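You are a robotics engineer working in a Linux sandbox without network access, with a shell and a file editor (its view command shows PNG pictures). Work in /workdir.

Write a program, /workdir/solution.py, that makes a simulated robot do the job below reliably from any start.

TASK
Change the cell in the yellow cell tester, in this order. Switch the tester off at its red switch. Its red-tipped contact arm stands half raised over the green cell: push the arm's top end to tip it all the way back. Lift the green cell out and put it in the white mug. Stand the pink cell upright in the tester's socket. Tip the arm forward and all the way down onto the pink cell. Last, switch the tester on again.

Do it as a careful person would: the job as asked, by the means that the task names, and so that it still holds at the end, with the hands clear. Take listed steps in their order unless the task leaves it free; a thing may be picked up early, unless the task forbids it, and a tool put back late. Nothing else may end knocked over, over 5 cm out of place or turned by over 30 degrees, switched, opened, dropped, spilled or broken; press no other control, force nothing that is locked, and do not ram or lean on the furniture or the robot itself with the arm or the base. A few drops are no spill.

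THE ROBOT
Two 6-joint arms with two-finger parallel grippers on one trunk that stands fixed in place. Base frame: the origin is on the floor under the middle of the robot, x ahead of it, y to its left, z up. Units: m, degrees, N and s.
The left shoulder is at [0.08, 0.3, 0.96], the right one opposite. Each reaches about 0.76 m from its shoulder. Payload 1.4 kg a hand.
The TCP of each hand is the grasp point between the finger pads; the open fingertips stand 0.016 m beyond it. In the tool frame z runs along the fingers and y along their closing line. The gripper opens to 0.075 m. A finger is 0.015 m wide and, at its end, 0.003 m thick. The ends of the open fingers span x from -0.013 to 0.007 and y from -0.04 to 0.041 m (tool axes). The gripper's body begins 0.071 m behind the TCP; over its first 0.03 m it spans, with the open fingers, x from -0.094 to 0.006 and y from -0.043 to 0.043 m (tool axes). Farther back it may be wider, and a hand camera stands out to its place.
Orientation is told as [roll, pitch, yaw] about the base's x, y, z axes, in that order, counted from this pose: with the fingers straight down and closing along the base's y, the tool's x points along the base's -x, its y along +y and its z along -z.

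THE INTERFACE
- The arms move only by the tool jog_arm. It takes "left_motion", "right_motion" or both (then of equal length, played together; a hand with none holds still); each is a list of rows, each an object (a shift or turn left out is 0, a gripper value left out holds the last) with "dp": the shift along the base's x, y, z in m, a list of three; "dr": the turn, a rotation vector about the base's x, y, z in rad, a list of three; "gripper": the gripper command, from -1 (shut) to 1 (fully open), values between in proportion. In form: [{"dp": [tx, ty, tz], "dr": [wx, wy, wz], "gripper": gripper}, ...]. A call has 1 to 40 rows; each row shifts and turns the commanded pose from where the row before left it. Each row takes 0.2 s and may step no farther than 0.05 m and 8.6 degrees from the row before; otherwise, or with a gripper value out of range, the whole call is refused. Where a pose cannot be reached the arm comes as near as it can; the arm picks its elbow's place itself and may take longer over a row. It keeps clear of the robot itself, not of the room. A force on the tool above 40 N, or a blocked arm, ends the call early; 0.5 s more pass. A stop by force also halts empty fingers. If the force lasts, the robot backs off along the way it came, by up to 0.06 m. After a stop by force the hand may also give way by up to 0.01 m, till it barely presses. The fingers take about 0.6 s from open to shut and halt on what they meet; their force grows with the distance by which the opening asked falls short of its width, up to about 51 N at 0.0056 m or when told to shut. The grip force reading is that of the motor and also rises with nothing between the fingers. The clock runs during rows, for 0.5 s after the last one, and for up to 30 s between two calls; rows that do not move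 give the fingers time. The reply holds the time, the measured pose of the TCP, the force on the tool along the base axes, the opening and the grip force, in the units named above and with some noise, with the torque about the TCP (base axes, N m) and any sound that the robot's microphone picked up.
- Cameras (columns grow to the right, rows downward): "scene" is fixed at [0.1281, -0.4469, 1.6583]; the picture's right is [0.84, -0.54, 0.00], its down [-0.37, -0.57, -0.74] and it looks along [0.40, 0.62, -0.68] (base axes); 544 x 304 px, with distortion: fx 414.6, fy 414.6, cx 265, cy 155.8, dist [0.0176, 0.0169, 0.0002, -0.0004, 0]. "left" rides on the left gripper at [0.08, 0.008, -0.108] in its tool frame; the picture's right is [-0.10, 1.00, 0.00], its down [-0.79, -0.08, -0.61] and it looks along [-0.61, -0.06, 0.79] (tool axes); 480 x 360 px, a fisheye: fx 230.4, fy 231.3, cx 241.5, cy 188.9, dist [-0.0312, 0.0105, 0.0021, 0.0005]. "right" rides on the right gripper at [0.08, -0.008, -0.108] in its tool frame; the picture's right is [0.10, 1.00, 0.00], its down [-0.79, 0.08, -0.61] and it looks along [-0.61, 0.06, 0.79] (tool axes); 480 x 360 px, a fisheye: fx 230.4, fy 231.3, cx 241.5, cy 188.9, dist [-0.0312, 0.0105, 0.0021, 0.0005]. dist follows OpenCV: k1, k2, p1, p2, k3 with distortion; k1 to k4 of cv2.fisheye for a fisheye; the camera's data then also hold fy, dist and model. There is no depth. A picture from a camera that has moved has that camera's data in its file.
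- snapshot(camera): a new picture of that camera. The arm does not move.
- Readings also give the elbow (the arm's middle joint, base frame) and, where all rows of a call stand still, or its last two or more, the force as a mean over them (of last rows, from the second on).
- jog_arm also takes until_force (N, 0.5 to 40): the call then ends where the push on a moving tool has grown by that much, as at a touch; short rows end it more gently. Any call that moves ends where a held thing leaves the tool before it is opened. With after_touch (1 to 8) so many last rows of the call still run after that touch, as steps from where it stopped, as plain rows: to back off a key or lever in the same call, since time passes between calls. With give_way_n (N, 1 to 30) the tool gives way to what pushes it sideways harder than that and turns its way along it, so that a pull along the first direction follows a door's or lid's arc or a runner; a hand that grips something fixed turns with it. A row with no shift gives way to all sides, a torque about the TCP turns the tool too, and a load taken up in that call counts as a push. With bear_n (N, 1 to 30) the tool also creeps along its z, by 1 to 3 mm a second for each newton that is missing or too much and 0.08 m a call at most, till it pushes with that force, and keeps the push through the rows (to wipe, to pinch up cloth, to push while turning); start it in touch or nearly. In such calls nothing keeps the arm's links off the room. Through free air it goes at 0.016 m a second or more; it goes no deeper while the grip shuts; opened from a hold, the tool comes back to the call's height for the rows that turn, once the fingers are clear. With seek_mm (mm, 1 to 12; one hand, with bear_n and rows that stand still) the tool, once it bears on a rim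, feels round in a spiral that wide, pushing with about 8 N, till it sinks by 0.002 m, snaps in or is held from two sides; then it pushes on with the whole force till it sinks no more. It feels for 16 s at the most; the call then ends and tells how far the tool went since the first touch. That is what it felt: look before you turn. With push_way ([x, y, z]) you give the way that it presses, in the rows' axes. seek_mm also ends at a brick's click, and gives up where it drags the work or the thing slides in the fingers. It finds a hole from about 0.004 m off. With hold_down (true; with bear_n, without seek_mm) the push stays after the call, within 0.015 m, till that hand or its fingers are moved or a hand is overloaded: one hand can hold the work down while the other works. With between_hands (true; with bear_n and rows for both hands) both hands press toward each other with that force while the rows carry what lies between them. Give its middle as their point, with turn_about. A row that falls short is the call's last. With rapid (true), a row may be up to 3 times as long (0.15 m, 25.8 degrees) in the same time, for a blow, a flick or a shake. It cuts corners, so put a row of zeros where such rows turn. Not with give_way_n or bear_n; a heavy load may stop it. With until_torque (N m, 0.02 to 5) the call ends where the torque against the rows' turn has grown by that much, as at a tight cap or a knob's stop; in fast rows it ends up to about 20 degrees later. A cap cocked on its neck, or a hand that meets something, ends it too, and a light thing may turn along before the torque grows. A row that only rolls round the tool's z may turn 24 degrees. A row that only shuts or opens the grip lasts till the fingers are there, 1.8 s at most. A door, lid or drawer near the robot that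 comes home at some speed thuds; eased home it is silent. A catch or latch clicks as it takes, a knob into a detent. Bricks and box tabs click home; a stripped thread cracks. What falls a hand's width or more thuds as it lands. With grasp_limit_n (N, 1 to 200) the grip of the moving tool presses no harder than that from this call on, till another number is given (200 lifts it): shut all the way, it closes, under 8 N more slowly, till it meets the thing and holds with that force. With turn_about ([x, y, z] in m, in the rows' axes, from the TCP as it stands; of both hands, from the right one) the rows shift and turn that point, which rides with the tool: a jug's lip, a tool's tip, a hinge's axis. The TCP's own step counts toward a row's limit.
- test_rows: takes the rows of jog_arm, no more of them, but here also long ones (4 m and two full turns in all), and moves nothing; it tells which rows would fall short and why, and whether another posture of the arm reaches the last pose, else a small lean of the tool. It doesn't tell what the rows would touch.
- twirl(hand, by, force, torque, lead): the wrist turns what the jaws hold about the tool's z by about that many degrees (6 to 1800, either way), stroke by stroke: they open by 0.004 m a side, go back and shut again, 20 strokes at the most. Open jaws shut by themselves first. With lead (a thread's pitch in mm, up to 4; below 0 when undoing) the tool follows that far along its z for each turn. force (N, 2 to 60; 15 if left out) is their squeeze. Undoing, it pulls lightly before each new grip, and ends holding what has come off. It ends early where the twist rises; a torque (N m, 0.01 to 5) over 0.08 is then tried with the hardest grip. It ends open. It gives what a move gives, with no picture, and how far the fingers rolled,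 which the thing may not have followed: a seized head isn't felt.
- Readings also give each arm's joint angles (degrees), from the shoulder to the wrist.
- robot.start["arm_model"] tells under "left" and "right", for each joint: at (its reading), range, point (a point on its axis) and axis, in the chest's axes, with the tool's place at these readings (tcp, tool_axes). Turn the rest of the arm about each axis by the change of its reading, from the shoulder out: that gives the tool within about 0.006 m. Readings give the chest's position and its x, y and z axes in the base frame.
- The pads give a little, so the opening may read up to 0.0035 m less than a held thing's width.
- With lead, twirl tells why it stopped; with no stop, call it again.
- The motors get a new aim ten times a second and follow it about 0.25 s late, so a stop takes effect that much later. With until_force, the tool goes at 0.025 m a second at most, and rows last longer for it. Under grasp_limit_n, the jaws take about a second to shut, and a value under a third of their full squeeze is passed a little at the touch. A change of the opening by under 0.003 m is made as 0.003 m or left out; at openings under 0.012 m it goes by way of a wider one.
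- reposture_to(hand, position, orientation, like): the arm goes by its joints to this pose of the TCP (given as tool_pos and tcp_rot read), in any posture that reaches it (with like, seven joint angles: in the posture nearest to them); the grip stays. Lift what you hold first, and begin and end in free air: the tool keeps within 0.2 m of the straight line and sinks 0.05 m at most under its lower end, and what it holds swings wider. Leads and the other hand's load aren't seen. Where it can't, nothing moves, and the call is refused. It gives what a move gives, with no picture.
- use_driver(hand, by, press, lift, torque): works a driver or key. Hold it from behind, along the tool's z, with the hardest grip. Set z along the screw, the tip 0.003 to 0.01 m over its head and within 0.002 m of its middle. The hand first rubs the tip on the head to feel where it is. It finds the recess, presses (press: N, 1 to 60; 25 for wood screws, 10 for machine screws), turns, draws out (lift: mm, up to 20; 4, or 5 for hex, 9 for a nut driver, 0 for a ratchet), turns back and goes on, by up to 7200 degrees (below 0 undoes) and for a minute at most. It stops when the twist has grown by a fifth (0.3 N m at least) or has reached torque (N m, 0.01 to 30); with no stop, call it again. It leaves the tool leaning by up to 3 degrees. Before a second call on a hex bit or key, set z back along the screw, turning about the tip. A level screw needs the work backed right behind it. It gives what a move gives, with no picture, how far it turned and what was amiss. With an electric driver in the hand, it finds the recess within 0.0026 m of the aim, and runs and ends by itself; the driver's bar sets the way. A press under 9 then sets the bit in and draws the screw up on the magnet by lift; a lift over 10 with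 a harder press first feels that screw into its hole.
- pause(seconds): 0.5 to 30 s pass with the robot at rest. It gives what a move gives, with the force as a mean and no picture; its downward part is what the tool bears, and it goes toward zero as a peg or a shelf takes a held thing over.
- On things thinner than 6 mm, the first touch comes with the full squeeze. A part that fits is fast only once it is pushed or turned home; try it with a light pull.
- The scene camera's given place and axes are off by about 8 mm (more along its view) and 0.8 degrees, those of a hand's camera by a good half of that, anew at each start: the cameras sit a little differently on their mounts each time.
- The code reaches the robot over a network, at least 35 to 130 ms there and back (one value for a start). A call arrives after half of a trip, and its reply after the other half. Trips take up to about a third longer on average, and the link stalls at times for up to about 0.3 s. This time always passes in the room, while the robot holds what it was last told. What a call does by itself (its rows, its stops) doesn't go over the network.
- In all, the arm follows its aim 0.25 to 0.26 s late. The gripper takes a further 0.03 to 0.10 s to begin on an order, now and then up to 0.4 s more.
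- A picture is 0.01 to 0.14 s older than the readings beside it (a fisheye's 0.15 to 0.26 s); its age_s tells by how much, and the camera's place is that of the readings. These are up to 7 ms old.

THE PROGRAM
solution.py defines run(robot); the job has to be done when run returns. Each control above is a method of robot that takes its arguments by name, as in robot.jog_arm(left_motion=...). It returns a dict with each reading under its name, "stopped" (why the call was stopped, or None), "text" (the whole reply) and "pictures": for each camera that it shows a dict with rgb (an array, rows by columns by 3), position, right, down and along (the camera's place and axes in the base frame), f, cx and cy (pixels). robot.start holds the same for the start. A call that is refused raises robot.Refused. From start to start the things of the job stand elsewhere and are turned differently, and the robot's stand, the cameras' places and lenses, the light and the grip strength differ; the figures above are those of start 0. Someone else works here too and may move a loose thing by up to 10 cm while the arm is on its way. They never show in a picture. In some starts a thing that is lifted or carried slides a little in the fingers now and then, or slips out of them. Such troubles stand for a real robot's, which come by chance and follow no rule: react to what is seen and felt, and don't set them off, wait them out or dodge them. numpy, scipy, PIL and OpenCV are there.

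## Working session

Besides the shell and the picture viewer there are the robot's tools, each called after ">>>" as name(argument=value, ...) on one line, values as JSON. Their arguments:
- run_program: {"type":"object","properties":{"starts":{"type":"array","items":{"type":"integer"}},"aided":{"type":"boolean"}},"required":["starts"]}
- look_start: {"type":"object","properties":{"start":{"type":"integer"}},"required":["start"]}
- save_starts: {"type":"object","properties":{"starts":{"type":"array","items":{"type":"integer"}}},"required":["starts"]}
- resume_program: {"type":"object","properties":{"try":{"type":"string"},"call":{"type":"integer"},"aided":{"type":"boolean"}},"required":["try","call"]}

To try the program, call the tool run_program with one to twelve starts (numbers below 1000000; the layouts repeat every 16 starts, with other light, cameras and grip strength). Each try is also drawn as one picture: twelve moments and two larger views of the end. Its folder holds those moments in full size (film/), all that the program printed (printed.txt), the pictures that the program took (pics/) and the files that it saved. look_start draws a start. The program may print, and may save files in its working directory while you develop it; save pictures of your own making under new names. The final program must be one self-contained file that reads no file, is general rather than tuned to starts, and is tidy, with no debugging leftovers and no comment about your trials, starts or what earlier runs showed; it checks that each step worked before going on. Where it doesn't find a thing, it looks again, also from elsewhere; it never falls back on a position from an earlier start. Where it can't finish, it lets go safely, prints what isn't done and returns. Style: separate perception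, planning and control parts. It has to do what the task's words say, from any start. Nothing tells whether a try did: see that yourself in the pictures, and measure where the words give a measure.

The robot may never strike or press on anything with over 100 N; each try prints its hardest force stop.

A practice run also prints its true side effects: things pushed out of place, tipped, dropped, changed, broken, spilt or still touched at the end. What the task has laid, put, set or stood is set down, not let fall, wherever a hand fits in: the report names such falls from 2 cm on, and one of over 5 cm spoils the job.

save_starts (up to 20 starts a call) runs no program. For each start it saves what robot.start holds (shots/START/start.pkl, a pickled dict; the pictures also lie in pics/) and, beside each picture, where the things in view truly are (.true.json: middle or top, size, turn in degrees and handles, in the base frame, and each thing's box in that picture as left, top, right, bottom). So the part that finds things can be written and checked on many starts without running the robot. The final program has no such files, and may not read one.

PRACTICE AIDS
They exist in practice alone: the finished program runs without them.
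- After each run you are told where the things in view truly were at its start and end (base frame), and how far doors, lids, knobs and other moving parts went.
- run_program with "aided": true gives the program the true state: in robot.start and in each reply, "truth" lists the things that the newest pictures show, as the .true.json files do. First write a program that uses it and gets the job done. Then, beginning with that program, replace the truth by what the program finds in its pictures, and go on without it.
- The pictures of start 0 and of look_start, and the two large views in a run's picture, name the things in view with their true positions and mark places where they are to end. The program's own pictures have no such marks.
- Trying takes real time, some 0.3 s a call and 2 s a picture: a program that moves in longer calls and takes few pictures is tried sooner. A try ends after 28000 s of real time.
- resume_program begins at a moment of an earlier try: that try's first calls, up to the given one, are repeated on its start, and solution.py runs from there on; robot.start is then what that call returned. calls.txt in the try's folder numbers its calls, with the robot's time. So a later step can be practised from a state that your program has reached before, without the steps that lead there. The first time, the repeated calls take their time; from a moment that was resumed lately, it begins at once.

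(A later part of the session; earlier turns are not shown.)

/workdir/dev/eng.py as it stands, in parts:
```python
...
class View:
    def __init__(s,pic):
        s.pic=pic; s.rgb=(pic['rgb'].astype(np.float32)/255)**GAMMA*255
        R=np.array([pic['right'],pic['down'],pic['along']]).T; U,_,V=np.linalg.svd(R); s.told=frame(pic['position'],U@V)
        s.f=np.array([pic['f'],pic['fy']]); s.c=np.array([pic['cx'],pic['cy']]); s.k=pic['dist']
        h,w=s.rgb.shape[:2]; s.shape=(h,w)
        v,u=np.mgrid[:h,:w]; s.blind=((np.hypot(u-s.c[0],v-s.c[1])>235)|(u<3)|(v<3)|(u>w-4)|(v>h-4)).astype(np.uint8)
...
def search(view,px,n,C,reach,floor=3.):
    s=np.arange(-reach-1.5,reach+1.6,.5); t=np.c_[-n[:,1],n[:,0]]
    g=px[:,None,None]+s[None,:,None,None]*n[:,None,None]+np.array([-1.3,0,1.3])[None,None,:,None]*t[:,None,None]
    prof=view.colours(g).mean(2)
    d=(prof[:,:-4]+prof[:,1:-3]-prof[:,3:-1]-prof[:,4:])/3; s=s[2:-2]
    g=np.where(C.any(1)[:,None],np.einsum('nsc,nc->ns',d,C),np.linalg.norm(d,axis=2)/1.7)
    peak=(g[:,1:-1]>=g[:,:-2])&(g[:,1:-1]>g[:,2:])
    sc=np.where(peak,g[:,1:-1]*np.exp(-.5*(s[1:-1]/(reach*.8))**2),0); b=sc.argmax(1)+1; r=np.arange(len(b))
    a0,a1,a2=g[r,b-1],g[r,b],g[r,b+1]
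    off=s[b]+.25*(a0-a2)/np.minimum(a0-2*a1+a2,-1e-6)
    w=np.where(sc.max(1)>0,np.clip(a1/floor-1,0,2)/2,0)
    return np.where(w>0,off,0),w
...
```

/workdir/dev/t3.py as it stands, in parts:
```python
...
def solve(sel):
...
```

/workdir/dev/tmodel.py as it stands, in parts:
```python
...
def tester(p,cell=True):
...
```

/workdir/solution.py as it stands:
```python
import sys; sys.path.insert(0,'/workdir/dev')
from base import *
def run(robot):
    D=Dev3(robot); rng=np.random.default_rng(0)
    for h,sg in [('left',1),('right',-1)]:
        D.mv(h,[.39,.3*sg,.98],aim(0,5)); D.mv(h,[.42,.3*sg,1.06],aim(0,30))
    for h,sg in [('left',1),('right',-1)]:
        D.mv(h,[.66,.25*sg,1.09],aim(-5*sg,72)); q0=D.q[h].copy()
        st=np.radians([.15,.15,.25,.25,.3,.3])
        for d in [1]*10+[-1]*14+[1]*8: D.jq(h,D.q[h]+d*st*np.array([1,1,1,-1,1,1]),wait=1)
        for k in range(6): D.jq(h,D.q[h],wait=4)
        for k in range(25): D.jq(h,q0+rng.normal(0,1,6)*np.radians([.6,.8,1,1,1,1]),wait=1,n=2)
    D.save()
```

```bash
cd /workdir; mkdir -p src; cat > src/a_model.py <<'EOF'
"""Change the cell in the yellow cell tester.

The hand cameras find the tester, the cells and the mug by fitting their outlines. Every picture
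of the tester also tells where the hand truly is, which corrects the arm's own readings. All
planning is done in the work frame: its origin lies on the bench under the tester's socket, x
points to the tester's back, z up. Lengths are in metres.
"""
import itertools
from collections import namedtuple
from dataclasses import dataclass, field

import cv2
import numpy as np
from scipy.spatial import ConvexHull
from scipy.spatial.transform import Rotation

# ------------------------------------------------------------------------------------ geometry

MM = 0.001
X, Y, Z = np.eye(3)
FINGERS_DOWN = np.diag([-1.0, 1.0, -1.0])


def unit(v):
    return v / (np.linalg.norm(v, axis=-1, keepdims=True) + 1e-12)


def turn(vector):
    """The rotation matrix of a rotation vector."""
    return cv2.Rodrigues(np.asarray(vector, float))[0]


def turn_vector(matrix):
    return Rotation.from_matrix(matrix).as_rotvec()


def turn_onto(a, b):
    """The shortest rotation that takes direction a to direction b."""
    axis = np.cross(a, b)
    return turn(unit(axis) * np.arctan2(np.linalg.norm(axis), a @ b))


def frame(position=(0, 0, 0), rotation=np.eye(3)):
    pose = np.eye(4)
    pose[:3, :3], pose[:3, 3] = rotation, position
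    return pose


def inverse(pose):
    return frame(-pose[:3, :3].T @ pose[:3, 3], pose[:3, :3].T)


def carry(pose, points):
    return np.asarray(points) @ pose[:3, :3].T + pose[:3, 3]


def shifted(pose, shift):
    return frame(pose[:3, 3] + shift, pose[:3, :3])


def nudged(pose, twist):
    """The pose, shifted and turned a little in its own axes."""
    return pose @ frame(twist[:3], turn(twist[3:]))


def pose_gap(goal, pose):
    return np.r_[goal[:3, 3] - pose[:3, 3], turn_vector(goal[:3, :3] @ pose[:3, :3].T)]


def aim(heading, pitch):
    """Tool axes with the fingers raised by pitch from straight down, toward a heading (degrees)."""
    return turn(Z * np.radians(heading)) @ turn(-Y * np.radians(pitch)) @ FINGERS_DOWN


def box(xs, ys, zs):
    return np.array(list(itertools.product(xs, ys, zs)), float)


def drum(radius, heights, sides=24):
    angles = np.linspace(0, 2 * np.pi, sides, endpoint=False)
    return np.array([(radius * np.cos(a), radius * np.sin(a), z) for z in heights for a in angles])


# ------------------------------------------------------------------------- shapes of the things

PANEL = frame(MM * np.array([-91.25, 0, 16.7]), turn(-Y * np.pi / 4))
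WEDGE = MM * np.array([(x, y, z) for y in (-69.9, 69.9)
                       for x, z in ((-91.25, 3.5), (-91.25, 16.7), (-45.05, 62.9), (-45.05, 3.5))])
CASE = MM * np.vstack([box((-44, 44.3 - bevel - a), (bevel + b - 69.4, 69.4 - bevel - b), [z])
                       for bevel, z in ((0, 11.9), (0, 47.1), (4, 51.1))
                       for a, b in ((5.65, 0), (0, 5.65))])
LABEL = carry(PANEL, MM * box((7.9, 57.6), (27.1, 54.8), [0.4]))
DISPLAY = carry(PANEL, MM * box((19.8, 45.85), (-56.95, 11.05), (0, 0.65)))
SWITCH_NUT = carry(PANEL, MM * box((25, 39), (34, 48), (0, 6)))
SOCKET_FLOOR, SOCKET_TOP = 0.050, 0.074
COLLAR = drum(16.85 * MM, (51.1 * MM, SOCKET_TOP))
POST = MM * box((31.75, 40.25), (-7.6, 7.6), (51.1, 116))

CELL_RADIUS, CELL_LENGTH = 0.0092, 0.065
CELL = drum(CELL_RADIUS, (0, CELL_LENGTH))
CELL_WRAP = drum(CELL_RADIUS, (0.0012, 0.0645))
MUG_RADIUS, MUG_WALL, MUG_FLOOR, MUG_HEIGHT = 0.040, 0.005, 0.007, 0.096
MUG = drum(MUG_RADIUS, (0.005, MUG_HEIGHT), 36)


class Hinged(namedtuple("Hinged", "pivot shape")):
    """A part that turns about y. At angle 0 it points at the robot, at 90 degrees upward."""

    def pose(self, angle):
        return frame(self.pivot, turn(Y * np.radians(angle)))

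    def at(self, angle):
        return carry(self.pose(angle), self.shape)

    def point(self, angle, radius):
        return carry(self.pose(angle), -radius * X)

    def rise(self, angle):
        """The way its end moves as the angle grows."""
        return self.pose(angle)[:3, 2]


LEVER = Hinged(MM * np.array([-68, 41, 39]), MM * box((-27.5, -8.3), (-5.6, 5.6), (-3, 3)))
LEVER_OFF, LEVER_ON = 23.0, 67.0
CONTACT = Hinged(MM * np.array([36, 0, 122]), MM * box((-66.2, 3.4), (-8.3, 8.3), (-1.5, 2.9)))
CONTACT_DOWN, CONTACT_BACK = 0.0, 100.0

# The hand in the tool frame. A finger's y counts from its gripping face.
WIDE_OPEN = 0.075
FINGER_OUTLINE = MM * np.array([
    (-56.2, 2.6, -45), (-29.5, 0.9, -12), (-5.8, 0, 15.1), (7, 0, 15.1), (7, 2.7, 15.1),
    (7, 4.5, 6), (7, 6.1, -4), (7, 8.8, -15), (7, 14.4, -28), (7, 19.4, -40), (7, 23.4, -50),
    (7, 23.5, -70)])
FINGER_SECTIONS = MM * np.array([  # z, far x, thickness
    (-68, -80, 23.5), (-50, -61, 23.4), (-28, -43, 14.4), (-12, -29.5, 8.2), (16, -6, 2.8)])
FINGER_NEAR = 0.007
FINGERTIP = np.array([0.0005, 0, 0.015])
PALM = MM * box((-94, 10), (-45, 45), (-101, -66))


def both_fingers(points, opening):
    finger = points + Y * opening / 2
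    return finger, finger * [1, -1, 1]


@dataclass
class Bench:
    """What is known of the things; cells are given by the pose of their foot."""
    lever: float = LEVER_ON
    contact: float = (CONTACT_DOWN + CONTACT_BACK) / 2
    mug: np.ndarray = None
    cells: dict = field(default_factory=dict)


class Setback(Exception):
    """Something did not go as planned; the step may be tried again."""

EOF
cat > src/b_perception.py <<'EOF'

# ---------------------------------------------------------------------------------- perception

GAMMA = 1.8  # outlines are located in roughly linear light, where blur does not shift them
ANY_EDGE = np.zeros(3)
EDGE_TINT = {  # RGB weights under which a thing is brighter than what surrounds it
    "yellow": np.array([0.5, 0.5, -1]), "black": -np.ones(3) / 3, "white": X,
    "red": X - Y, "pink": X - Y, "green": Y - X, "blue": Z - Y}
HUES = {  # hue, its tolerance, least saturation
    "yellow": (44, 14, 0.58), "red": (4, 14, 0.55), "pink": (337, 18, 0.3),
    "green": (150, 24, 0.45), "blue": (228, 16, 0.62), "cyan": (180, 25, 0.15)}

Part = namedtuple("Part", "points tint convex", defaults=(None, True))
Part.__doc__ = "A solid in a picture. Without a tint it only hides what lies behind it."
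Fit = namedtuple("Fit", "values agreeing share")


class View:
    """A picture of a hand's fisheye camera, and the place that it is believed to be taken from."""

    def __init__(self, picture):
        rgb = picture["rgb"].astype(np.float32)
        self.light = 255 * (rgb / 255) ** GAMMA
        self.focal = np.array([picture["f"], picture["fy"]])
        self.centre = np.array([picture["cx"], picture["cy"]])
        self.lens = np.r_[picture["dist"][::-1], 1]
        u, _, vt = np.linalg.svd(np.c_[picture["right"], picture["down"], picture["along"]])
        self.pose = frame(picture["position"], u @ vt)
        height, width = rgb.shape[:2]
        rows, columns = np.mgrid[:height, :width]
        self.hidden = np.ones((height, width), np.uint8)
        off_axis = np.hypot(columns - self.centre[0], rows - self.centre[1]) / self.focal[0]
        self.hidden[3:-3, 3:-3] = off_axis[3:-3, 3:-3] > 1.0
        gripper_grey = rgb[-50:-10, width // 2 - 50:width // 2 + 50].mean((0, 1)) + 2
        balanced = rgb * (gripper_grey.mean() / gripper_grey) / 255
        self.hsv = cv2.cvtColor(cv2.GaussianBlur(balanced, (0, 0), 0.7), cv2.COLOR_RGB2HSV)

    def local(self, points):
        return (points - self.pose[:3, 3]) @ self.pose[:3, :3]

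    def project(self, points):
        p = self.local(points)
        radius = np.hypot(p[..., 0], p[..., 1]) + 1e-12
        angle = np.arctan2(radius, p[..., 2])
        scale = angle * np.polyval(self.lens, angle ** 2) / radius
        return p[..., :2] * scale[..., None] * self.focal + self.centre

    def ray(self, pixels):
        flat = (np.asarray(pixels, float) - self.centre) / self.focal
        angle = bent = np.linalg.norm(flat, axis=-1, keepdims=True)
        for _ in range(5):
            angle = bent / np.polyval(self.lens, angle ** 2)
        return np.concatenate([unit(flat) * np.sin(angle), np.cos(angle)], -1) @ self.pose[:3, :3].T

    def likeness(self, colour):
        """How much each pixel looks like a colour, from 0 to 1."""
        hue, saturation, value = np.moveaxis(self.hsv, -1, 0)
        if colour == "white":
            return np.clip((0.32 - saturation) / 0.08, 0, 1) * np.clip((value - 0.25) / 0.08, 0, 1)
        middle, tolerance, least = HUES[colour]
        off = np.abs((hue - middle + 180) % 360 - 180)
        return (np.clip((tolerance - off) / 6 + 0.5, 0, 1) * np.clip((value - 0.08) / 0.06, 0, 1)
                * np.clip((saturation - least) / 0.12 + 0.5, 0, 1))

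    def outline(self, part):
        """The corners of a part's outline (as indices), and the pixels along each of its sides."""
        p = self.local(part.points)
        axis = unit(p.mean(0))
        across = unit(np.cross(axis, [0.01, 1, 0.02]))
        flat = np.c_[p @ across, p @ np.cross(axis, across)] / np.maximum(p @ axis, 1e-3)[:, None]
        flat = flat.astype(np.float32)
        if part.convex:
            corners = cv2.convexHull(flat, returnPoints=False).ravel()
        else:
            corners = np.arange(len(p))[::1 if cv2.contourArea(flat, True) > 0 else -1]
        start, end = part.points[corners], part.points[np.roll(corners, -1)]
        along = np.linspace(0, 1, 9)[:, None]
        return corners, self.project(start[:, None] + along * (end - start)[:, None])

    def cover(self, part, mask, margin=2):
        """Paint a part into a mask."""
        if (self.local(part.points)[:, 2] > 0).any():
            polygon = np.round(self.outline(part)[1].reshape(-1, 2)).astype(np.int32)
            cv2.fillPoly(mask, [polygon], 1)
            if margin:
                cv2.polylines(mask, [polygon], True, 1, 2 * margin)
        return mask


def look_up(image, pixels):
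    index = np.clip(np.round(pixels).astype(int), 0, np.array(image.shape[1::-1]) - 1)
    return image[index[..., 1], index[..., 0]]


class Edges:
    """Points on the visible outlines of parts (listed front to back), each matched with an edge."""

    def __init__(self, view, parts, reach, spacing=3.5):
        self.view = view
        hidden, samples, first = view.hidden.copy(), [np.zeros((0, 6))], 0
        for part in parts:
            if part.tint is not None:
                samples.append(self._sample(part, hidden, spacing) + [first, first, 0, 0, 0, 0])
            view.cover(part, hidden)
            first += len(part.points)
        samples = np.vstack(samples)
        self.start, self.end = samples[:, :2].T.astype(int)
        self.along, tints = samples[:, 2:3], samples[:, 3:]
        pixels = self._pixels(parts)
        tangent = unit(self._pixels(parts, 0.01) - pixels)
        self.normal = np.c_[tangent[:, 1], -tangent[:, 0]]
        offset, self.weight = self._search(pixels, tangent, tints, reach)
        self.found = pixels + offset[:, None] * self.normal

    def _sample(self, part, hidden, spacing):
        corners, sides = self.view.outline(part)
        steps = np.diff(sides, axis=1)
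        length = np.r_[0, np.cumsum(np.linalg.norm(steps, axis=2))]
        place = np.interp(np.arange(spacing / 2, length[-1], spacing), length,
                          np.arange(len(length)) / steps.shape[1])
        side = np.minimum(place.astype(int), len(corners) - 1)
        start, end, along = corners[side], np.roll(corners, -1)[side], (place - side)[:, None]
        pixels = self.view.project(part.points[start] * (1 - along) + part.points[end] * along)
        keep = look_up(hidden, pixels) == 0
        sharp = (unit(steps[:, 0]) * np.roll(unit(steps[:, -1]), 1, 0)).sum(1) < 0.8
        if part.convex and sharp.any():
            keep &= np.linalg.norm(pixels[:, None] - sides[sharp, 0], axis=2).min(1) > 2
        return np.c_[start, end, along, np.tile(part.tint, (len(side), 1))][keep]

    def _pixels(self, parts, ahead=0.0):
        points, along = np.vstack([part.points for part in parts]), self.along + ahead
        return self.view.project(points[self.start] * (1 - along) + points[self.end] * along)

    def _search(self, pixels, tangent, tints, reach):
        if not len(pixels):
            return np.zeros(0), np.zeros(0)
        offsets = np.arange(-reach - 1.5, reach + 1.6, 0.5)
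        line = pixels[:, None] + offsets[:, None] * self.normal[:, None]
        profile = np.mean([cv2.remap(self.view.light, (line + s * tangent[:, None]).astype("f4"),
                                     None, cv2.INTER_LINEAR) for s in (-1.3, 0, 1.3)], axis=0)
        drop = (profile[:, :-4] + profile[:, 1:-3] - profile[:, 3:-1] - profile[:, 4:]) / 3
        drop = np.where(tints.any(1)[:, None], np.einsum("nsc,nc->ns", drop, tints),
                        np.linalg.norm(drop, axis=2) / np.sqrt(3))
        before, here, after, offsets = drop[:, :-2], drop[:, 1:-1], drop[:, 2:], offsets[3:-3]
        merit = (here >= before) * (here > after) * here * np.exp(-0.8 * (offsets / reach) ** 2)
        best = np.arange(len(pixels)), merit.argmax(1)
        bend = np.minimum(before[best] - 2 * here[best] + after[best], -1e-6)
        grain = 0.25 * np.sqrt(profile.mean((1, 2)) + 4)
        weight = np.clip(here[best] / grain - 1, 0, 2) / 2 * (merit[best] > 0)
        offset = offsets[best[1]] + 0.25 * (before[best] - after[best]) / bend
        return np.where(weight > 0, offset, 0), weight

    def misfit(self, parts):
        return ((self._pixels(parts) - self.found) * self.normal).sum(1)


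def fit_outlines(views, shape, spread, reaches=(6, 4, 3, 2, 2), start=None):
    """The values (about 0, within spread) for which shape(values) best matches the views' edges."""
    stiffness = np.asarray(spread, float) ** -2
    values = np.zeros(len(spread)) if start is None else np.array(start, float)
    for reach in reaches:
        edges = [Edges(view, shape(values), reach) for view in views]
        weight = np.concatenate([e.weight for e in edges])
        misfit, *probed = [np.concatenate([e.misfit(parts) for e in edges]) for parts in
                           map(shape, np.vstack([values, values + 1e-5 * np.eye(len(values))]))]
        slope = (np.array(probed) - misfit) / 1e-5
        step = np.zeros(len(values))
        for scale in (reach / 2, reach / 3, reach / 4, reach / 4):
            pull = slope * weight / (1 + ((misfit + step @ slope) / scale) ** 2) ** 2
            step = -np.linalg.solve(pull @ slope.T + np.diag(stiffness),
                                    pull @ misfit + stiffness * values)
        values = values + step
    agreeing = int(((weight > 0) & (np.abs(misfit + step @ slope) < 1)).sum())
    return Fit(values, agreeing, agreeing / max(len(weight), 1))


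def moved(parts, pose):
    return [part._replace(points=carry(pose, part.points)) for part in parts]


def hand_parts(tool, opening):
    """The solids of a hand, for hiding what lies behind them."""
    fingers = [Part(f, None, False) for f in both_fingers(FINGER_OUTLINE, opening)]
    return moved(fingers + [Part(PALM)], tool)


def tester_parts(bench):
    yellow, black = EDGE_TINT["yellow"], EDGE_TINT["black"]
    seated = [Part(drum(CELL_RADIUS + MM, (SOCKET_TOP, SOCKET_FLOOR + CELL_LENGTH)))
              for foot in bench.cells.values() if is_seated(foot)]
    return [Part(LEVER.at(bench.lever)), Part(LABEL, -yellow), Part(DISPLAY, -yellow),
            Part(WEDGE, yellow), *seated, Part(COLLAR, black), Part(POST, black), Part(CASE, yellow)]


def is_seated(foot):
    return np.abs(foot[:3, 3] - SOCKET_FLOOR * Z).max() < 0.004 and foot[2, 2] > 0.98


def fit_mount(views, told):
    """The camera's true place on its hand, from the outlines of the open fingers."""
    fingers = [Part(f, ANY_EDGE, False) for f in both_fingers(FINGER_OUTLINE, WIDE_OPEN)]
    for view in views:
        view.pose = told
        view.cover(Part(PALM), view.hidden, margin=24)

    def shape(twist):
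        return moved(fingers, told @ inverse(nudged(told, twist)))

    starts = box((-0.005, 0, 0.005), (-0.005, 0, 0.005), [0])
    fits = [fit_outlines(views, shape, [0.003] * 3 + [0.004] * 3, start=np.r_[s, 0, 0, 0])
            for s in starts]
    best = max(fits, key=lambda fit: fit.agreeing)
    return nudged(told, best.values), best.share > 0.6


def fit_hand(view, tool, bench, spread=(0.004, 0.02), reaches=(7, 5, 3, 2, 2)):
    """The true pose of a hand that is believed to be at tool, from its view of the tester."""
    parts = tester_parts(bench)
    fit = fit_outlines([view], lambda twist: moved(parts, tool @ inverse(nudged(tool, twist))),
                       np.repeat(spread, 3), reaches)
    return fit._replace(values=nudged(tool, fit.values))


def search_tester(view, tool, bench):
    """As fit_hand, but wherever the tester stands in the view. None if it is not there."""
    yellow = ((view.likeness("yellow") > 0.5) & (view.hidden == 0)).astype(np.uint8)
    yellow = cv2.morphologyEx(yellow, cv2.MORPH_CLOSE, np.ones((5, 5), np.uint8))
    contours = cv2.findContours(yellow, cv2.RETR_EXTERNAL, cv2.CHAIN_APPROX_SIMPLE)[0]
    believed, mount, best = view.pose, inverse(tool) @ view.pose, Fit(None, 0, 0)
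    middle = np.vstack([WEDGE, CASE]).mean(0)
    for contour in sorted(contours, key=cv2.contourArea, reverse=True)[:3]:
        blob = cv2.fillConvexPoly(np.zeros_like(yellow), cv2.convexHull(contour), 1) > view.hidden
        if blob.sum() < 400:
            break
        for heading in (0, -8, 8, -18, 18, -30, 30):
            view.pose = frame(rotation=turn(Z * np.radians(heading))) @ believed
            sight = view.ray(np.argwhere(blob).mean(0)[::-1])
            view.pose[:3, 3] = middle - 0.3 * sight
            for _ in range(4):
                model = view.cover(Part(np.vstack([WEDGE, CASE])), np.zeros_like(yellow), 0)
                seen = np.argwhere(model > view.hidden)
                if len(seen):
                    line = middle - view.pose[:3, 3]
                    swing = turn_onto(view.ray(seen.mean(0)[::-1]), sight)
                    view.pose[:3, 3] = middle - swing @ line * np.sqrt(len(seen) / blob.sum())
            fit = fit_hand(view, view.pose @ inverse(mount), bench, (0.03, 0.08),
                           (10, 8, 6, 5, 4, 3, 2, 2))
            best = max(best, fit, key=lambda f: f.agreeing * f.share)
            if best.share > 0.8:
                break
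        if best.share > 0.8:
            break
    view.pose = believed
    return best if best.agreeing >= 60 and best.share >= 0.55 else None


def colour_share(view, likeness, points):
    """The mean likeness at the visible ones of each row of points, and the share that is visible."""
    pixels = view.project(points)
    visible = look_up(view.hidden, pixels) == 0
    return ((look_up(likeness, pixels) * visible).sum(-1) / np.maximum(visible.sum(-1), 1),
            visible.mean(-1))


def search_upright(view, colour, radius, height, spots):
    """Of the spots, the one where an upright cylinder stands out most by its colour, and how much."""
    likeness = view.likeness(colour)
    side = unit(np.cross(spots - view.pose[:3, 3], Z))[:, None]
    ahead = np.cross(Z, side)
    gap = 0.004 + 0.1 * radius

    def score(pattern):
        points = spots[:, None] + pattern[:, :1] * side + pattern[:, 1:2] * ahead + pattern[:, 2:] * Z
        return colour_share(view, likeness, points)

    levels = np.linspace(0.05, 0.9, 6) * height
    inside, visible = score(np.vstack([box(np.array([-0.6, 0, 0.6]) * radius, [0], levels),
                                       [(0, -radius, 0.08 * height)]]))
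    outside, _ = score(np.vstack([box((-radius - gap, radius + gap), [0], levels),
                                  box((-radius / 2, 0, radius / 2), [radius], [height + gap]),
                                  box((-radius / 2, 0, radius / 2), [-radius], [-gap])]))
    merit = (inside - outside) * np.minimum(visible / 0.7, 1)
    return spots[merit.argmax()], merit.max()


def fit_upright(view, colour, solid, spot, hiding=()):
    """Where exactly a solid stands that is about at spot. None if its outline is not there."""
    fit = fit_outlines([view], lambda shift: [*hiding, Part(solid + spot + shift, EDGE_TINT[colour])],
                       (0.008, 0.008, 0.003))
    return spot + fit.values if fit.share > 0.55 and fit.agreeing > 12 else None


def find_upright(view, colour, near=None):
    """Where the mug (white) or a cell stands on the bench, or None."""
    solid, pitch = (MUG, 0.008) if colour == "white" else (CELL_WRAP, 0.004)
    if near is None:
        spots = box(np.arange(-0.25, 0.15, pitch), np.arange(-0.4, 0.5, pitch), [0])
    else:
        spots = near + box(*[np.arange(-0.024, 0.025, pitch / 2)] * 2, [0])
    spot, merit = search_upright(view, colour, solid[:, 0].max(), solid[:, 2].max(), spots)
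    return fit_upright(view, colour, solid, spot) if merit > 0.5 else None


def fit_cell(views, colour, foot, hiding=(), spread=(0.004, 0.08)):
    """The pose of a cell that is about at the pose foot, or None."""
    middle = foot @ frame(Z * CELL_LENGTH / 2)

    def placed(values):
        return nudged(middle, np.r_[values, 0]) @ frame(-Z * CELL_LENGTH / 2)

    fit = fit_outlines(views, lambda v: [*hiding, Part(carry(placed(v), CELL_WRAP), EDGE_TINT[colour])],
                       np.repeat(spread, (3, 2)), (10, 8, 6, 4, 3, 2, 2))
    return placed(fit.values) if fit.share > 0.6 and fit.agreeing > 20 else None


def socket_holds(view, colour):
    """How surely a cell of that colour stands in the socket, from 0 to 1; None if it is hidden."""
    points = box((-0.003, 0.003), (-0.003, 0.003), np.linspace(0.085, 0.105, 5))
    share, visible = colour_share(view, view.likeness(colour), points)
    return share if visible > 0.4 else None


def find_angle(views, part, angles):
    """The angle at which a red hinged part stands, or None."""
    radii = np.linspace(0.3, 0.95, 9) * part.shape[:, 0].min()
    points = np.array([carry(part.pose(a), box(radii, (-0.003, 0.003), [0])) for a in angles])
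    shares, visible = np.array([colour_share(v, v.likeness("red"), points) for v in views]).swapaxes(0, 1)
    merit = (shares * visible).sum(0) / np.maximum(visible.sum(0), 0.6)
    if merit.max() < 0.55:
        return None
    rough = np.median(angles[merit > merit.max() - 0.03])
    fit = fit_outlines(views, lambda v: [Part(part.at(rough + v[0]), EDGE_TINT["red"])], [6.0],
                       (4, 3, 2, 2))
    return rough + fit.values[0] if fit.agreeing > 8 else None


def display_is_lit(view):
    """Whether the tester's display shows figures; None if it is hidden."""
    points = carry(PANEL, MM * box(np.linspace(26, 40, 12), np.linspace(-50, 4, 40), [0.5]))
    bright = (view.likeness("cyan") * (view.hsv[..., 2] > 0.4)).astype(np.float32)
    share, visible = colour_share(view, bright, points)
    return share > 0.08 if visible > 0.6 else None

EOF
cat > dev/build.py <<'EOF'
import sys,glob
src=''.join(open(f).read() for f in sorted(glob.glob('/workdir/src/*.py')))
open('/workdir/main.py','w').write(src)
if len(sys.argv)>1 and sys.argv[1]=='final': open('/workdir/solution.py','w').write(src)
else: open('/workdir/solution.py','w').write(src+open('/workdir/dev/wrap.py').read())
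EOF
cat > dev/t9.py <<'EOF'
import pickle,time,glob
exec(open('/workdir/src/a_model.py').read()+open('/workdir/src/b_perception.py').read())
np.set_printoptions(precision=1,suppress=True,linewidth=170)
def reading(last,h): return frame(last[h+'_tool_pos'],Rotation.from_euler('xyz',last[h+'_tcp_rot'],degrees=True).as_matrix()@FINGERS_DOWN)
for run in ['003_start1','003_start0']:
    st,L=pickle.load(open(f'runs/{run}/log.pkl','rb'))
    for h,ids in(('right',[9,0,8,4]),('left',[14,10,11])):
        v0=View(st['pictures'][h]); told=inverse(reading(st,h))@v0.pose; t=time.time()
        M,ok=fit_mount([v0,View(L[ids[0]][2]['pictures'][h])],told); E=inverse(told)@M; print(h,ok,E[:3,3]*1e3,turn_vector(E[:3,:3])*1e3,round(time.time()-t,1))
        for i in ids:
            v=View(L[i][2]['pictures'][h]); tool=reading(L[i][3],h); v.pose=tool@M
            for p in hand_parts(tool,.075): v.cover(p,v.hidden)
            b=Bench(); b.cells['green']=frame(Z*SOCKET_FLOOR); t=time.time(); f=search_tester(v,tool,b)
            if f is None: print(i,'none'); continue
            v.pose=f.values@M; o=[find_upright(v,c) for c in('white','pink','blue')]
            print(i,f.agreeing,round(f.share,2),(tool[:3,3]-f.values[:3,3])*1e3,*[None if a is None else a*1e3 for a in o],socket_holds(v,'green'),np.array([find_angle([v],CONTACT,np.arange(0,101,2.)),find_angle([v],LEVER,np.arange(19,72,2.))],float),display_is_lit(v),round(time.time()-t,1))
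EOF
python3 dev/t9.py
```

```text
right True [-2.1  0.5 -0.8] [0.6 0.9 0.2] 0.2
9 134 0.92 [631.  -29.3 864.4] [ -15.7 -129.5    0.2] [-28.7 135.3  -0.2] [-82.9 188.1  -0.2] 1.0 [45.4  nan] True 0.5
0 203 0.97 [628.9 -25.4 866.6] [ -14.9 -129.2   -0.4] [-31.4 132.8  -0.2] [-81.7 189.9  -0.1] 1.0 [44.8 66.1] None 0.4
8 200 0.91 [629.4 -26.2 865.4] [ -14.5 -128.9   -0.7] [-27.9 139.8   0. ] [-80.8 194.2   1.1] 1.0 [nan nan] True 0.3
4 312 0.98 [629.5 -27.4 868.3] [   6.8 -131.7   -2.7] [-31.5 133.    0.1] [-80.6 194.7   0.3] 1.0 [45.1 68.2] True 0.4
left True [-0.3 -1.5  1.1] [1.1 2.1 4.5] 0.3
14 153 0.94 [633.6 -27.9 856.4] [ -15.9 -128.7    1.7] [-30.8 132.   -0.3] [-81.1 190.3   0.8] 1.0 [45.4  nan] True 0.4
10 213 0.91 [632.3 -29.9 856.6] None [-31.  132.2  -0.6] None 1.0 [44.8  nan] True 0.5
11 236 0.87 [633.9 -27.8 858.3] None [-30.4 131.7  -1. ] None 1.0 [44.8 65.3] True 0.5
right True [-6.8  2.8  1.4] [ 1.5 -1.7  0.3] 0.3
9 124 0.84 [632.1 -30.7 859.8] [ -15.5 -129.7    0.8] [-126.   234.5   -0.4] [-79.5 186.9  -0.3] 1.0 [46.3  nan] True 0.5
0 174 0.92 [631.3 -30.  861.5] None [-126.5  233.     0.1] [-80.  188.3   0.8] 1.0 [44.5  nan] None 0.5
8 184 0.83 [630.7 -30.3 860.2] [ -15.4 -129.4    0.5] None [-80.5 189.5   0.8] 1.0 [nan nan] True 0.4
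4 289 0.98 [632.5 -31.4 862.8] None [-123.5  252.6   -0.5] [-83.5 180.7   0.4] 1.0 [45.1 67.9] True 0.4
left True [3.3 0.6 0.6] [-3.1 -0.6 -3.2] 0.2
14 157 0.95 [630.5 -30.4 861.4] None [-124.2  232.5   -0.9] [-80.1 189.    0.3] 1.0 [45.1  nan] True 0.4
10 206 0.87 [630.4 -30.7 861.7] [ -14.6 -131.4   -0.2] None None 1.0 [44.7 68.5] True 0.4
11 239 0.86 [630.8 -28.1 864.6] None None None 1.0 [44.9 65.5] True 0.4
```

```bash
cd /workdir; ls -la . src dev runs; cat src/a_model.py
```

```text
.:
total 44
drwxr-xr-x  9 agent agent 4096 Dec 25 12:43 .
drwxr-xr-x 22 root  root  4096 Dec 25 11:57 ..
drwxr-xr-x  3 agent agent 4096 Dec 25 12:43 dev
drwxr-xr-x  2 agent agent 4096 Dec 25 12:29 my
drwxr-xr-x  2 agent agent 4096 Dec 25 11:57 pics
drwxr-xr-x  7 agent agent 4096 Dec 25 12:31 runs
drwxr-xr-x 34 agent agent 4096 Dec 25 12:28 shots
-rw-r--r--  1 agent agent  654 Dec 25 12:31 solution.py
drwxr-xr-x  2 agent agent 4096 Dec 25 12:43 src
drwxr-xr-x  3 agent agent 4096 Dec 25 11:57 start0

dev:
total 92
drwxr-xr-x 3 agent agent 4096 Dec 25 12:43 .
drwxr-xr-x 9 agent agent 4096 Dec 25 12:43 ..
drwxr-xr-x 2 agent agent 4096 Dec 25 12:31 __pycache__
-rw-r--r-- 1 agent agent 2610 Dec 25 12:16 ba0.py
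-rw-r--r-- 1 agent agent 2833 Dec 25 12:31 base.py
-rw-r--r-- 1 agent agent  307 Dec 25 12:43 build.py
-rw-r--r-- 1 agent agent  451 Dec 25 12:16 cam.py
-rw-r--r-- 1 agent agent  332 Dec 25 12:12 dry.py
-rw-r--r-- 1 agent agent 6118 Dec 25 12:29 eng.py
-rw-r--r-- 1 agent agent  724 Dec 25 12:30 fmodel.py
-rw-r--r-- 1 agent agent 1701 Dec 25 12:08 kin.py
-rw-r--r-- 1 agent agent  913 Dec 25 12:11 mont.py
-rw-r--r-- 1 agent agent  791 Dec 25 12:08 t1.py
-rw-r--r-- 1 agent agent  834 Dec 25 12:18 t2.py
-rw-r--r-- 1 agent agent 1902 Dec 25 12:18 t3.py
-rw-r--r-- 1 agent agent 2891 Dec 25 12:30 t4.py
-rw-r--r-- 1 agent agent 1350 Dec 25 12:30 t5.py
-rw-r--r-- 1 agent agent  795 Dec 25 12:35 t6.py
-rw-r--r-- 1 agent agent 3160 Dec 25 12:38 t7.py
-rw-r--r-- 1 agent agent 1120 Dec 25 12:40 t8.py
-rw-r--r-- 1 agent agent 1418 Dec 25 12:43 t9.py
-rw-r--r-- 1 agent agent 2371 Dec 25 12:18 tmodel.py

runs:
total 28
drwxr-xr-x 7 agent agent 4096 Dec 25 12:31 .
drwxr-xr-x 9 agent agent 4096 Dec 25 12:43 ..
drwxr-xr-x 4 agent agent 4096 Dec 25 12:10 002_start0
drwxr-xr-x 4 agent agent 4096 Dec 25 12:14 003_start0
drwxr-xr-x 4 agent agent 4096 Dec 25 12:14 003_start1
drwxr-xr-x 4 agent agent 4096 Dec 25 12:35 005_start2
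drwxr-xr-x 4 agent agent 4096 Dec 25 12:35 005_start3

src:
total 36
drwxr-xr-x 2 agent agent  4096 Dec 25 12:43 .
drwxr-xr-x 9 agent agent  4096 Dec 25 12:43 ..
-rw-r--r-- 1 agent agent  5427 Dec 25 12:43 a_model.py
-rw-r--r-- 1 agent agent 17535 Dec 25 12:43 b_perception.py
"""Change the cell in the yellow cell tester.

The hand cameras find the tester, the cells and the mug by fitting their outlines. Every picture
of the tester also tells where the hand truly is, which corrects the arm's own readings. All
planning is done in the work frame: its origin lies on the bench under the tester's socket, x
points to the tester's back, z up. Lengths are in metres.
"""
import itertools
from collections import namedtuple
from dataclasses import dataclass, field

import cv2
import numpy as np
from scipy.spatial import ConvexHull
from scipy.spatial.transform import Rotation

# ------------------------------------------------------------------------------------ geometry

MM = 0.001
X, Y, Z = np.eye(3)
FINGERS_DOWN = np.diag([-1.0, 1.0, -1.0])


def unit(v):
    return v / (np.linalg.norm(v, axis=-1, keepdims=True) + 1e-12)


def turn(vector):
    """The rotation matrix of a rotation vector."""
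    return cv2.Rodrigues(np.asarray(vector, float))[0]


def turn_vector(matrix):
    return Rotation.from_matrix(matrix).as_rotvec()


def turn_onto(a, b):
    """The shortest rotation that takes direction a to direction b."""
    axis = np.cross(a, b)
    return turn(unit(axis) * np.arctan2(np.linalg.norm(axis), a @ b))


def frame(position=(0, 0, 0), rotation=np.eye(3)):
    pose = np.eye(4)
    pose[:3, :3], pose[:3, 3] = rotation, position
    return pose


def inverse(pose):
    return frame(-pose[:3, :3].T @ pose[:3, 3], pose[:3, :3].T)


def carry(pose, points):
    return np.asarray(points) @ pose[:3, :3].T + pose[:3, 3]


def shifted(pose, shift):
    return frame(pose[:3, 3] + shift, pose[:3, :3])


def nudged(pose, twist):
    """The pose, shifted and turned a little in its own axes."""
    return pose @ frame(twist[:3], turn(twist[3:]))


def pose_gap(goal, pose):
    return np.r_[goal[:3, 3] - pose[:3, 3], turn_vector(goal[:3, :3] @ pose[:3, :3].T)]


def aim(heading, pitch):
    """Tool axes with the fingers raised by pitch from straight down, toward a heading (degrees)."""
    return turn(Z * np.radians(heading)) @ turn(-Y * np.radians(pitch)) @ FINGERS_DOWN


def box(xs, ys, zs):
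    return np.array(list(itertools.product(xs, ys, zs)), float)


def drum(radius, heights, sides=24):
    angles = np.linspace(0, 2 * np.pi, sides, endpoint=False)
    return np.array([(radius * np.cos(a), radius * np.sin(a), z) for z in heights for a in angles])


# ------------------------------------------------------------------------- shapes of the things

PANEL = frame(MM * np.array([-91.25, 0, 16.7]), turn(-Y * np.pi / 4))
WEDGE = MM * np.array([(x, y, z) for y in (-69.9, 69.9)
                       for x, z in ((-91.25, 3.5), (-91.25, 16.7), (-45.05, 62.9), (-45.05, 3.5))])
CASE = MM * np.vstack([box((-44, 44.3 - bevel - a), (bevel + b - 69.4, 69.4 - bevel - b), [z])
                       for bevel, z in ((0, 11.9), (0, 47.1), (4, 51.1))
                       for a, b in ((5.65, 0), (0, 5.65))])
LABEL = carry(PANEL, MM * box((7.9, 57.6), (27.1, 54.8), [0.4]))
DISPLAY = carry(PANEL, MM * box((19.8, 45.85), (-56.95, 11.05), (0, 0.65)))
SWITCH_NUT = carry(PANEL, MM * box((25, 39), (34, 48), (0, 6)))
SOCKET_FLOOR, SOCKET_TOP = 0.050, 0.074
COLLAR = drum(16.85 * MM, (51.1 * MM, SOCKET_TOP))
POST = MM * box((31.75, 40.25), (-7.6, 7.6), (51.1, 116))

CELL_RADIUS, CELL_LENGTH = 0.0092, 0.065
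CELL = drum(CELL_RADIUS, (0, CELL_LENGTH))
CELL_WRAP = drum(CELL_RADIUS, (0.0012, 0.0645))
MUG_RADIUS, MUG_WALL, MUG_FLOOR, MUG_HEIGHT = 0.040, 0.005, 0.007, 0.096
MUG = drum(MUG_RADIUS, (0.005, MUG_HEIGHT), 36)


class Hinged(namedtuple("Hinged", "pivot shape")):
    """A part that turns about y. At angle 0 it points at the robot, at 90 degrees upward."""

    def pose(self, angle):
        return frame(self.pivot, turn(Y * np.radians(angle)))

    def at(self, angle):
        return carry(self.pose(angle), self.shape)

    def point(self, angle, radius):
        return carry(self.pose(angle), -radius * X)

    def rise(self, angle):
        """The way its end moves as the angle grows."""
        return self.pose(angle)[:3, 2]


LEVER = Hinged(MM * np.array([-68, 41, 39]), MM * box((-27.5, -8.3), (-5.6, 5.6), (-3, 3)))
LEVER_OFF, LEVER_ON = 23.0, 67.0
CONTACT = Hinged(MM * np.array([36, 0, 122]), MM * box((-66.2, 3.4), (-8.3, 8.3), (-1.5, 2.9)))
CONTACT_DOWN, CONTACT_BACK = 0.0, 100.0

# The hand in the tool frame. A finger's y counts from its gripping face.
WIDE_OPEN = 0.075
FINGER_OUTLINE = MM * np.array([
    (-56.2, 2.6, -45), (-29.5, 0.9, -12), (-5.8, 0, 15.1), (7, 0, 15.1), (7, 2.7, 15.1),
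    (7, 4.5, 6), (7, 6.1, -4), (7, 8.8, -15), (7, 14.4, -28), (7, 19.4, -40), (7, 23.4, -50),
    (7, 23.5, -70)])
FINGER_SECTIONS = MM * np.array([  # z, far x, thickness
    (-68, -80, 23.5), (-50, -61, 23.4), (-28, -43, 14.4), (-12, -29.5, 8.2), (16, -6, 2.8)])
FINGER_NEAR = 0.007
FINGERTIP = np.array([0.0005, 0, 0.015])
PALM = MM * box((-94, 10), (-45, 45), (-101, -66))


def both_fingers(points, opening):
    finger = points + Y * opening / 2
    return finger, finger * [1, -1, 1]


@dataclass
class Bench:
    """What is known of the things; cells are given by the pose of their foot."""
    lever: float = LEVER_ON
    contact: float = (CONTACT_DOWN + CONTACT_BACK) / 2
    mug: np.ndarray = None
    cells: dict = field(default_factory=dict)


class Setback(Exception):
    """Something did not go as planned; the step may be tried again."""
```

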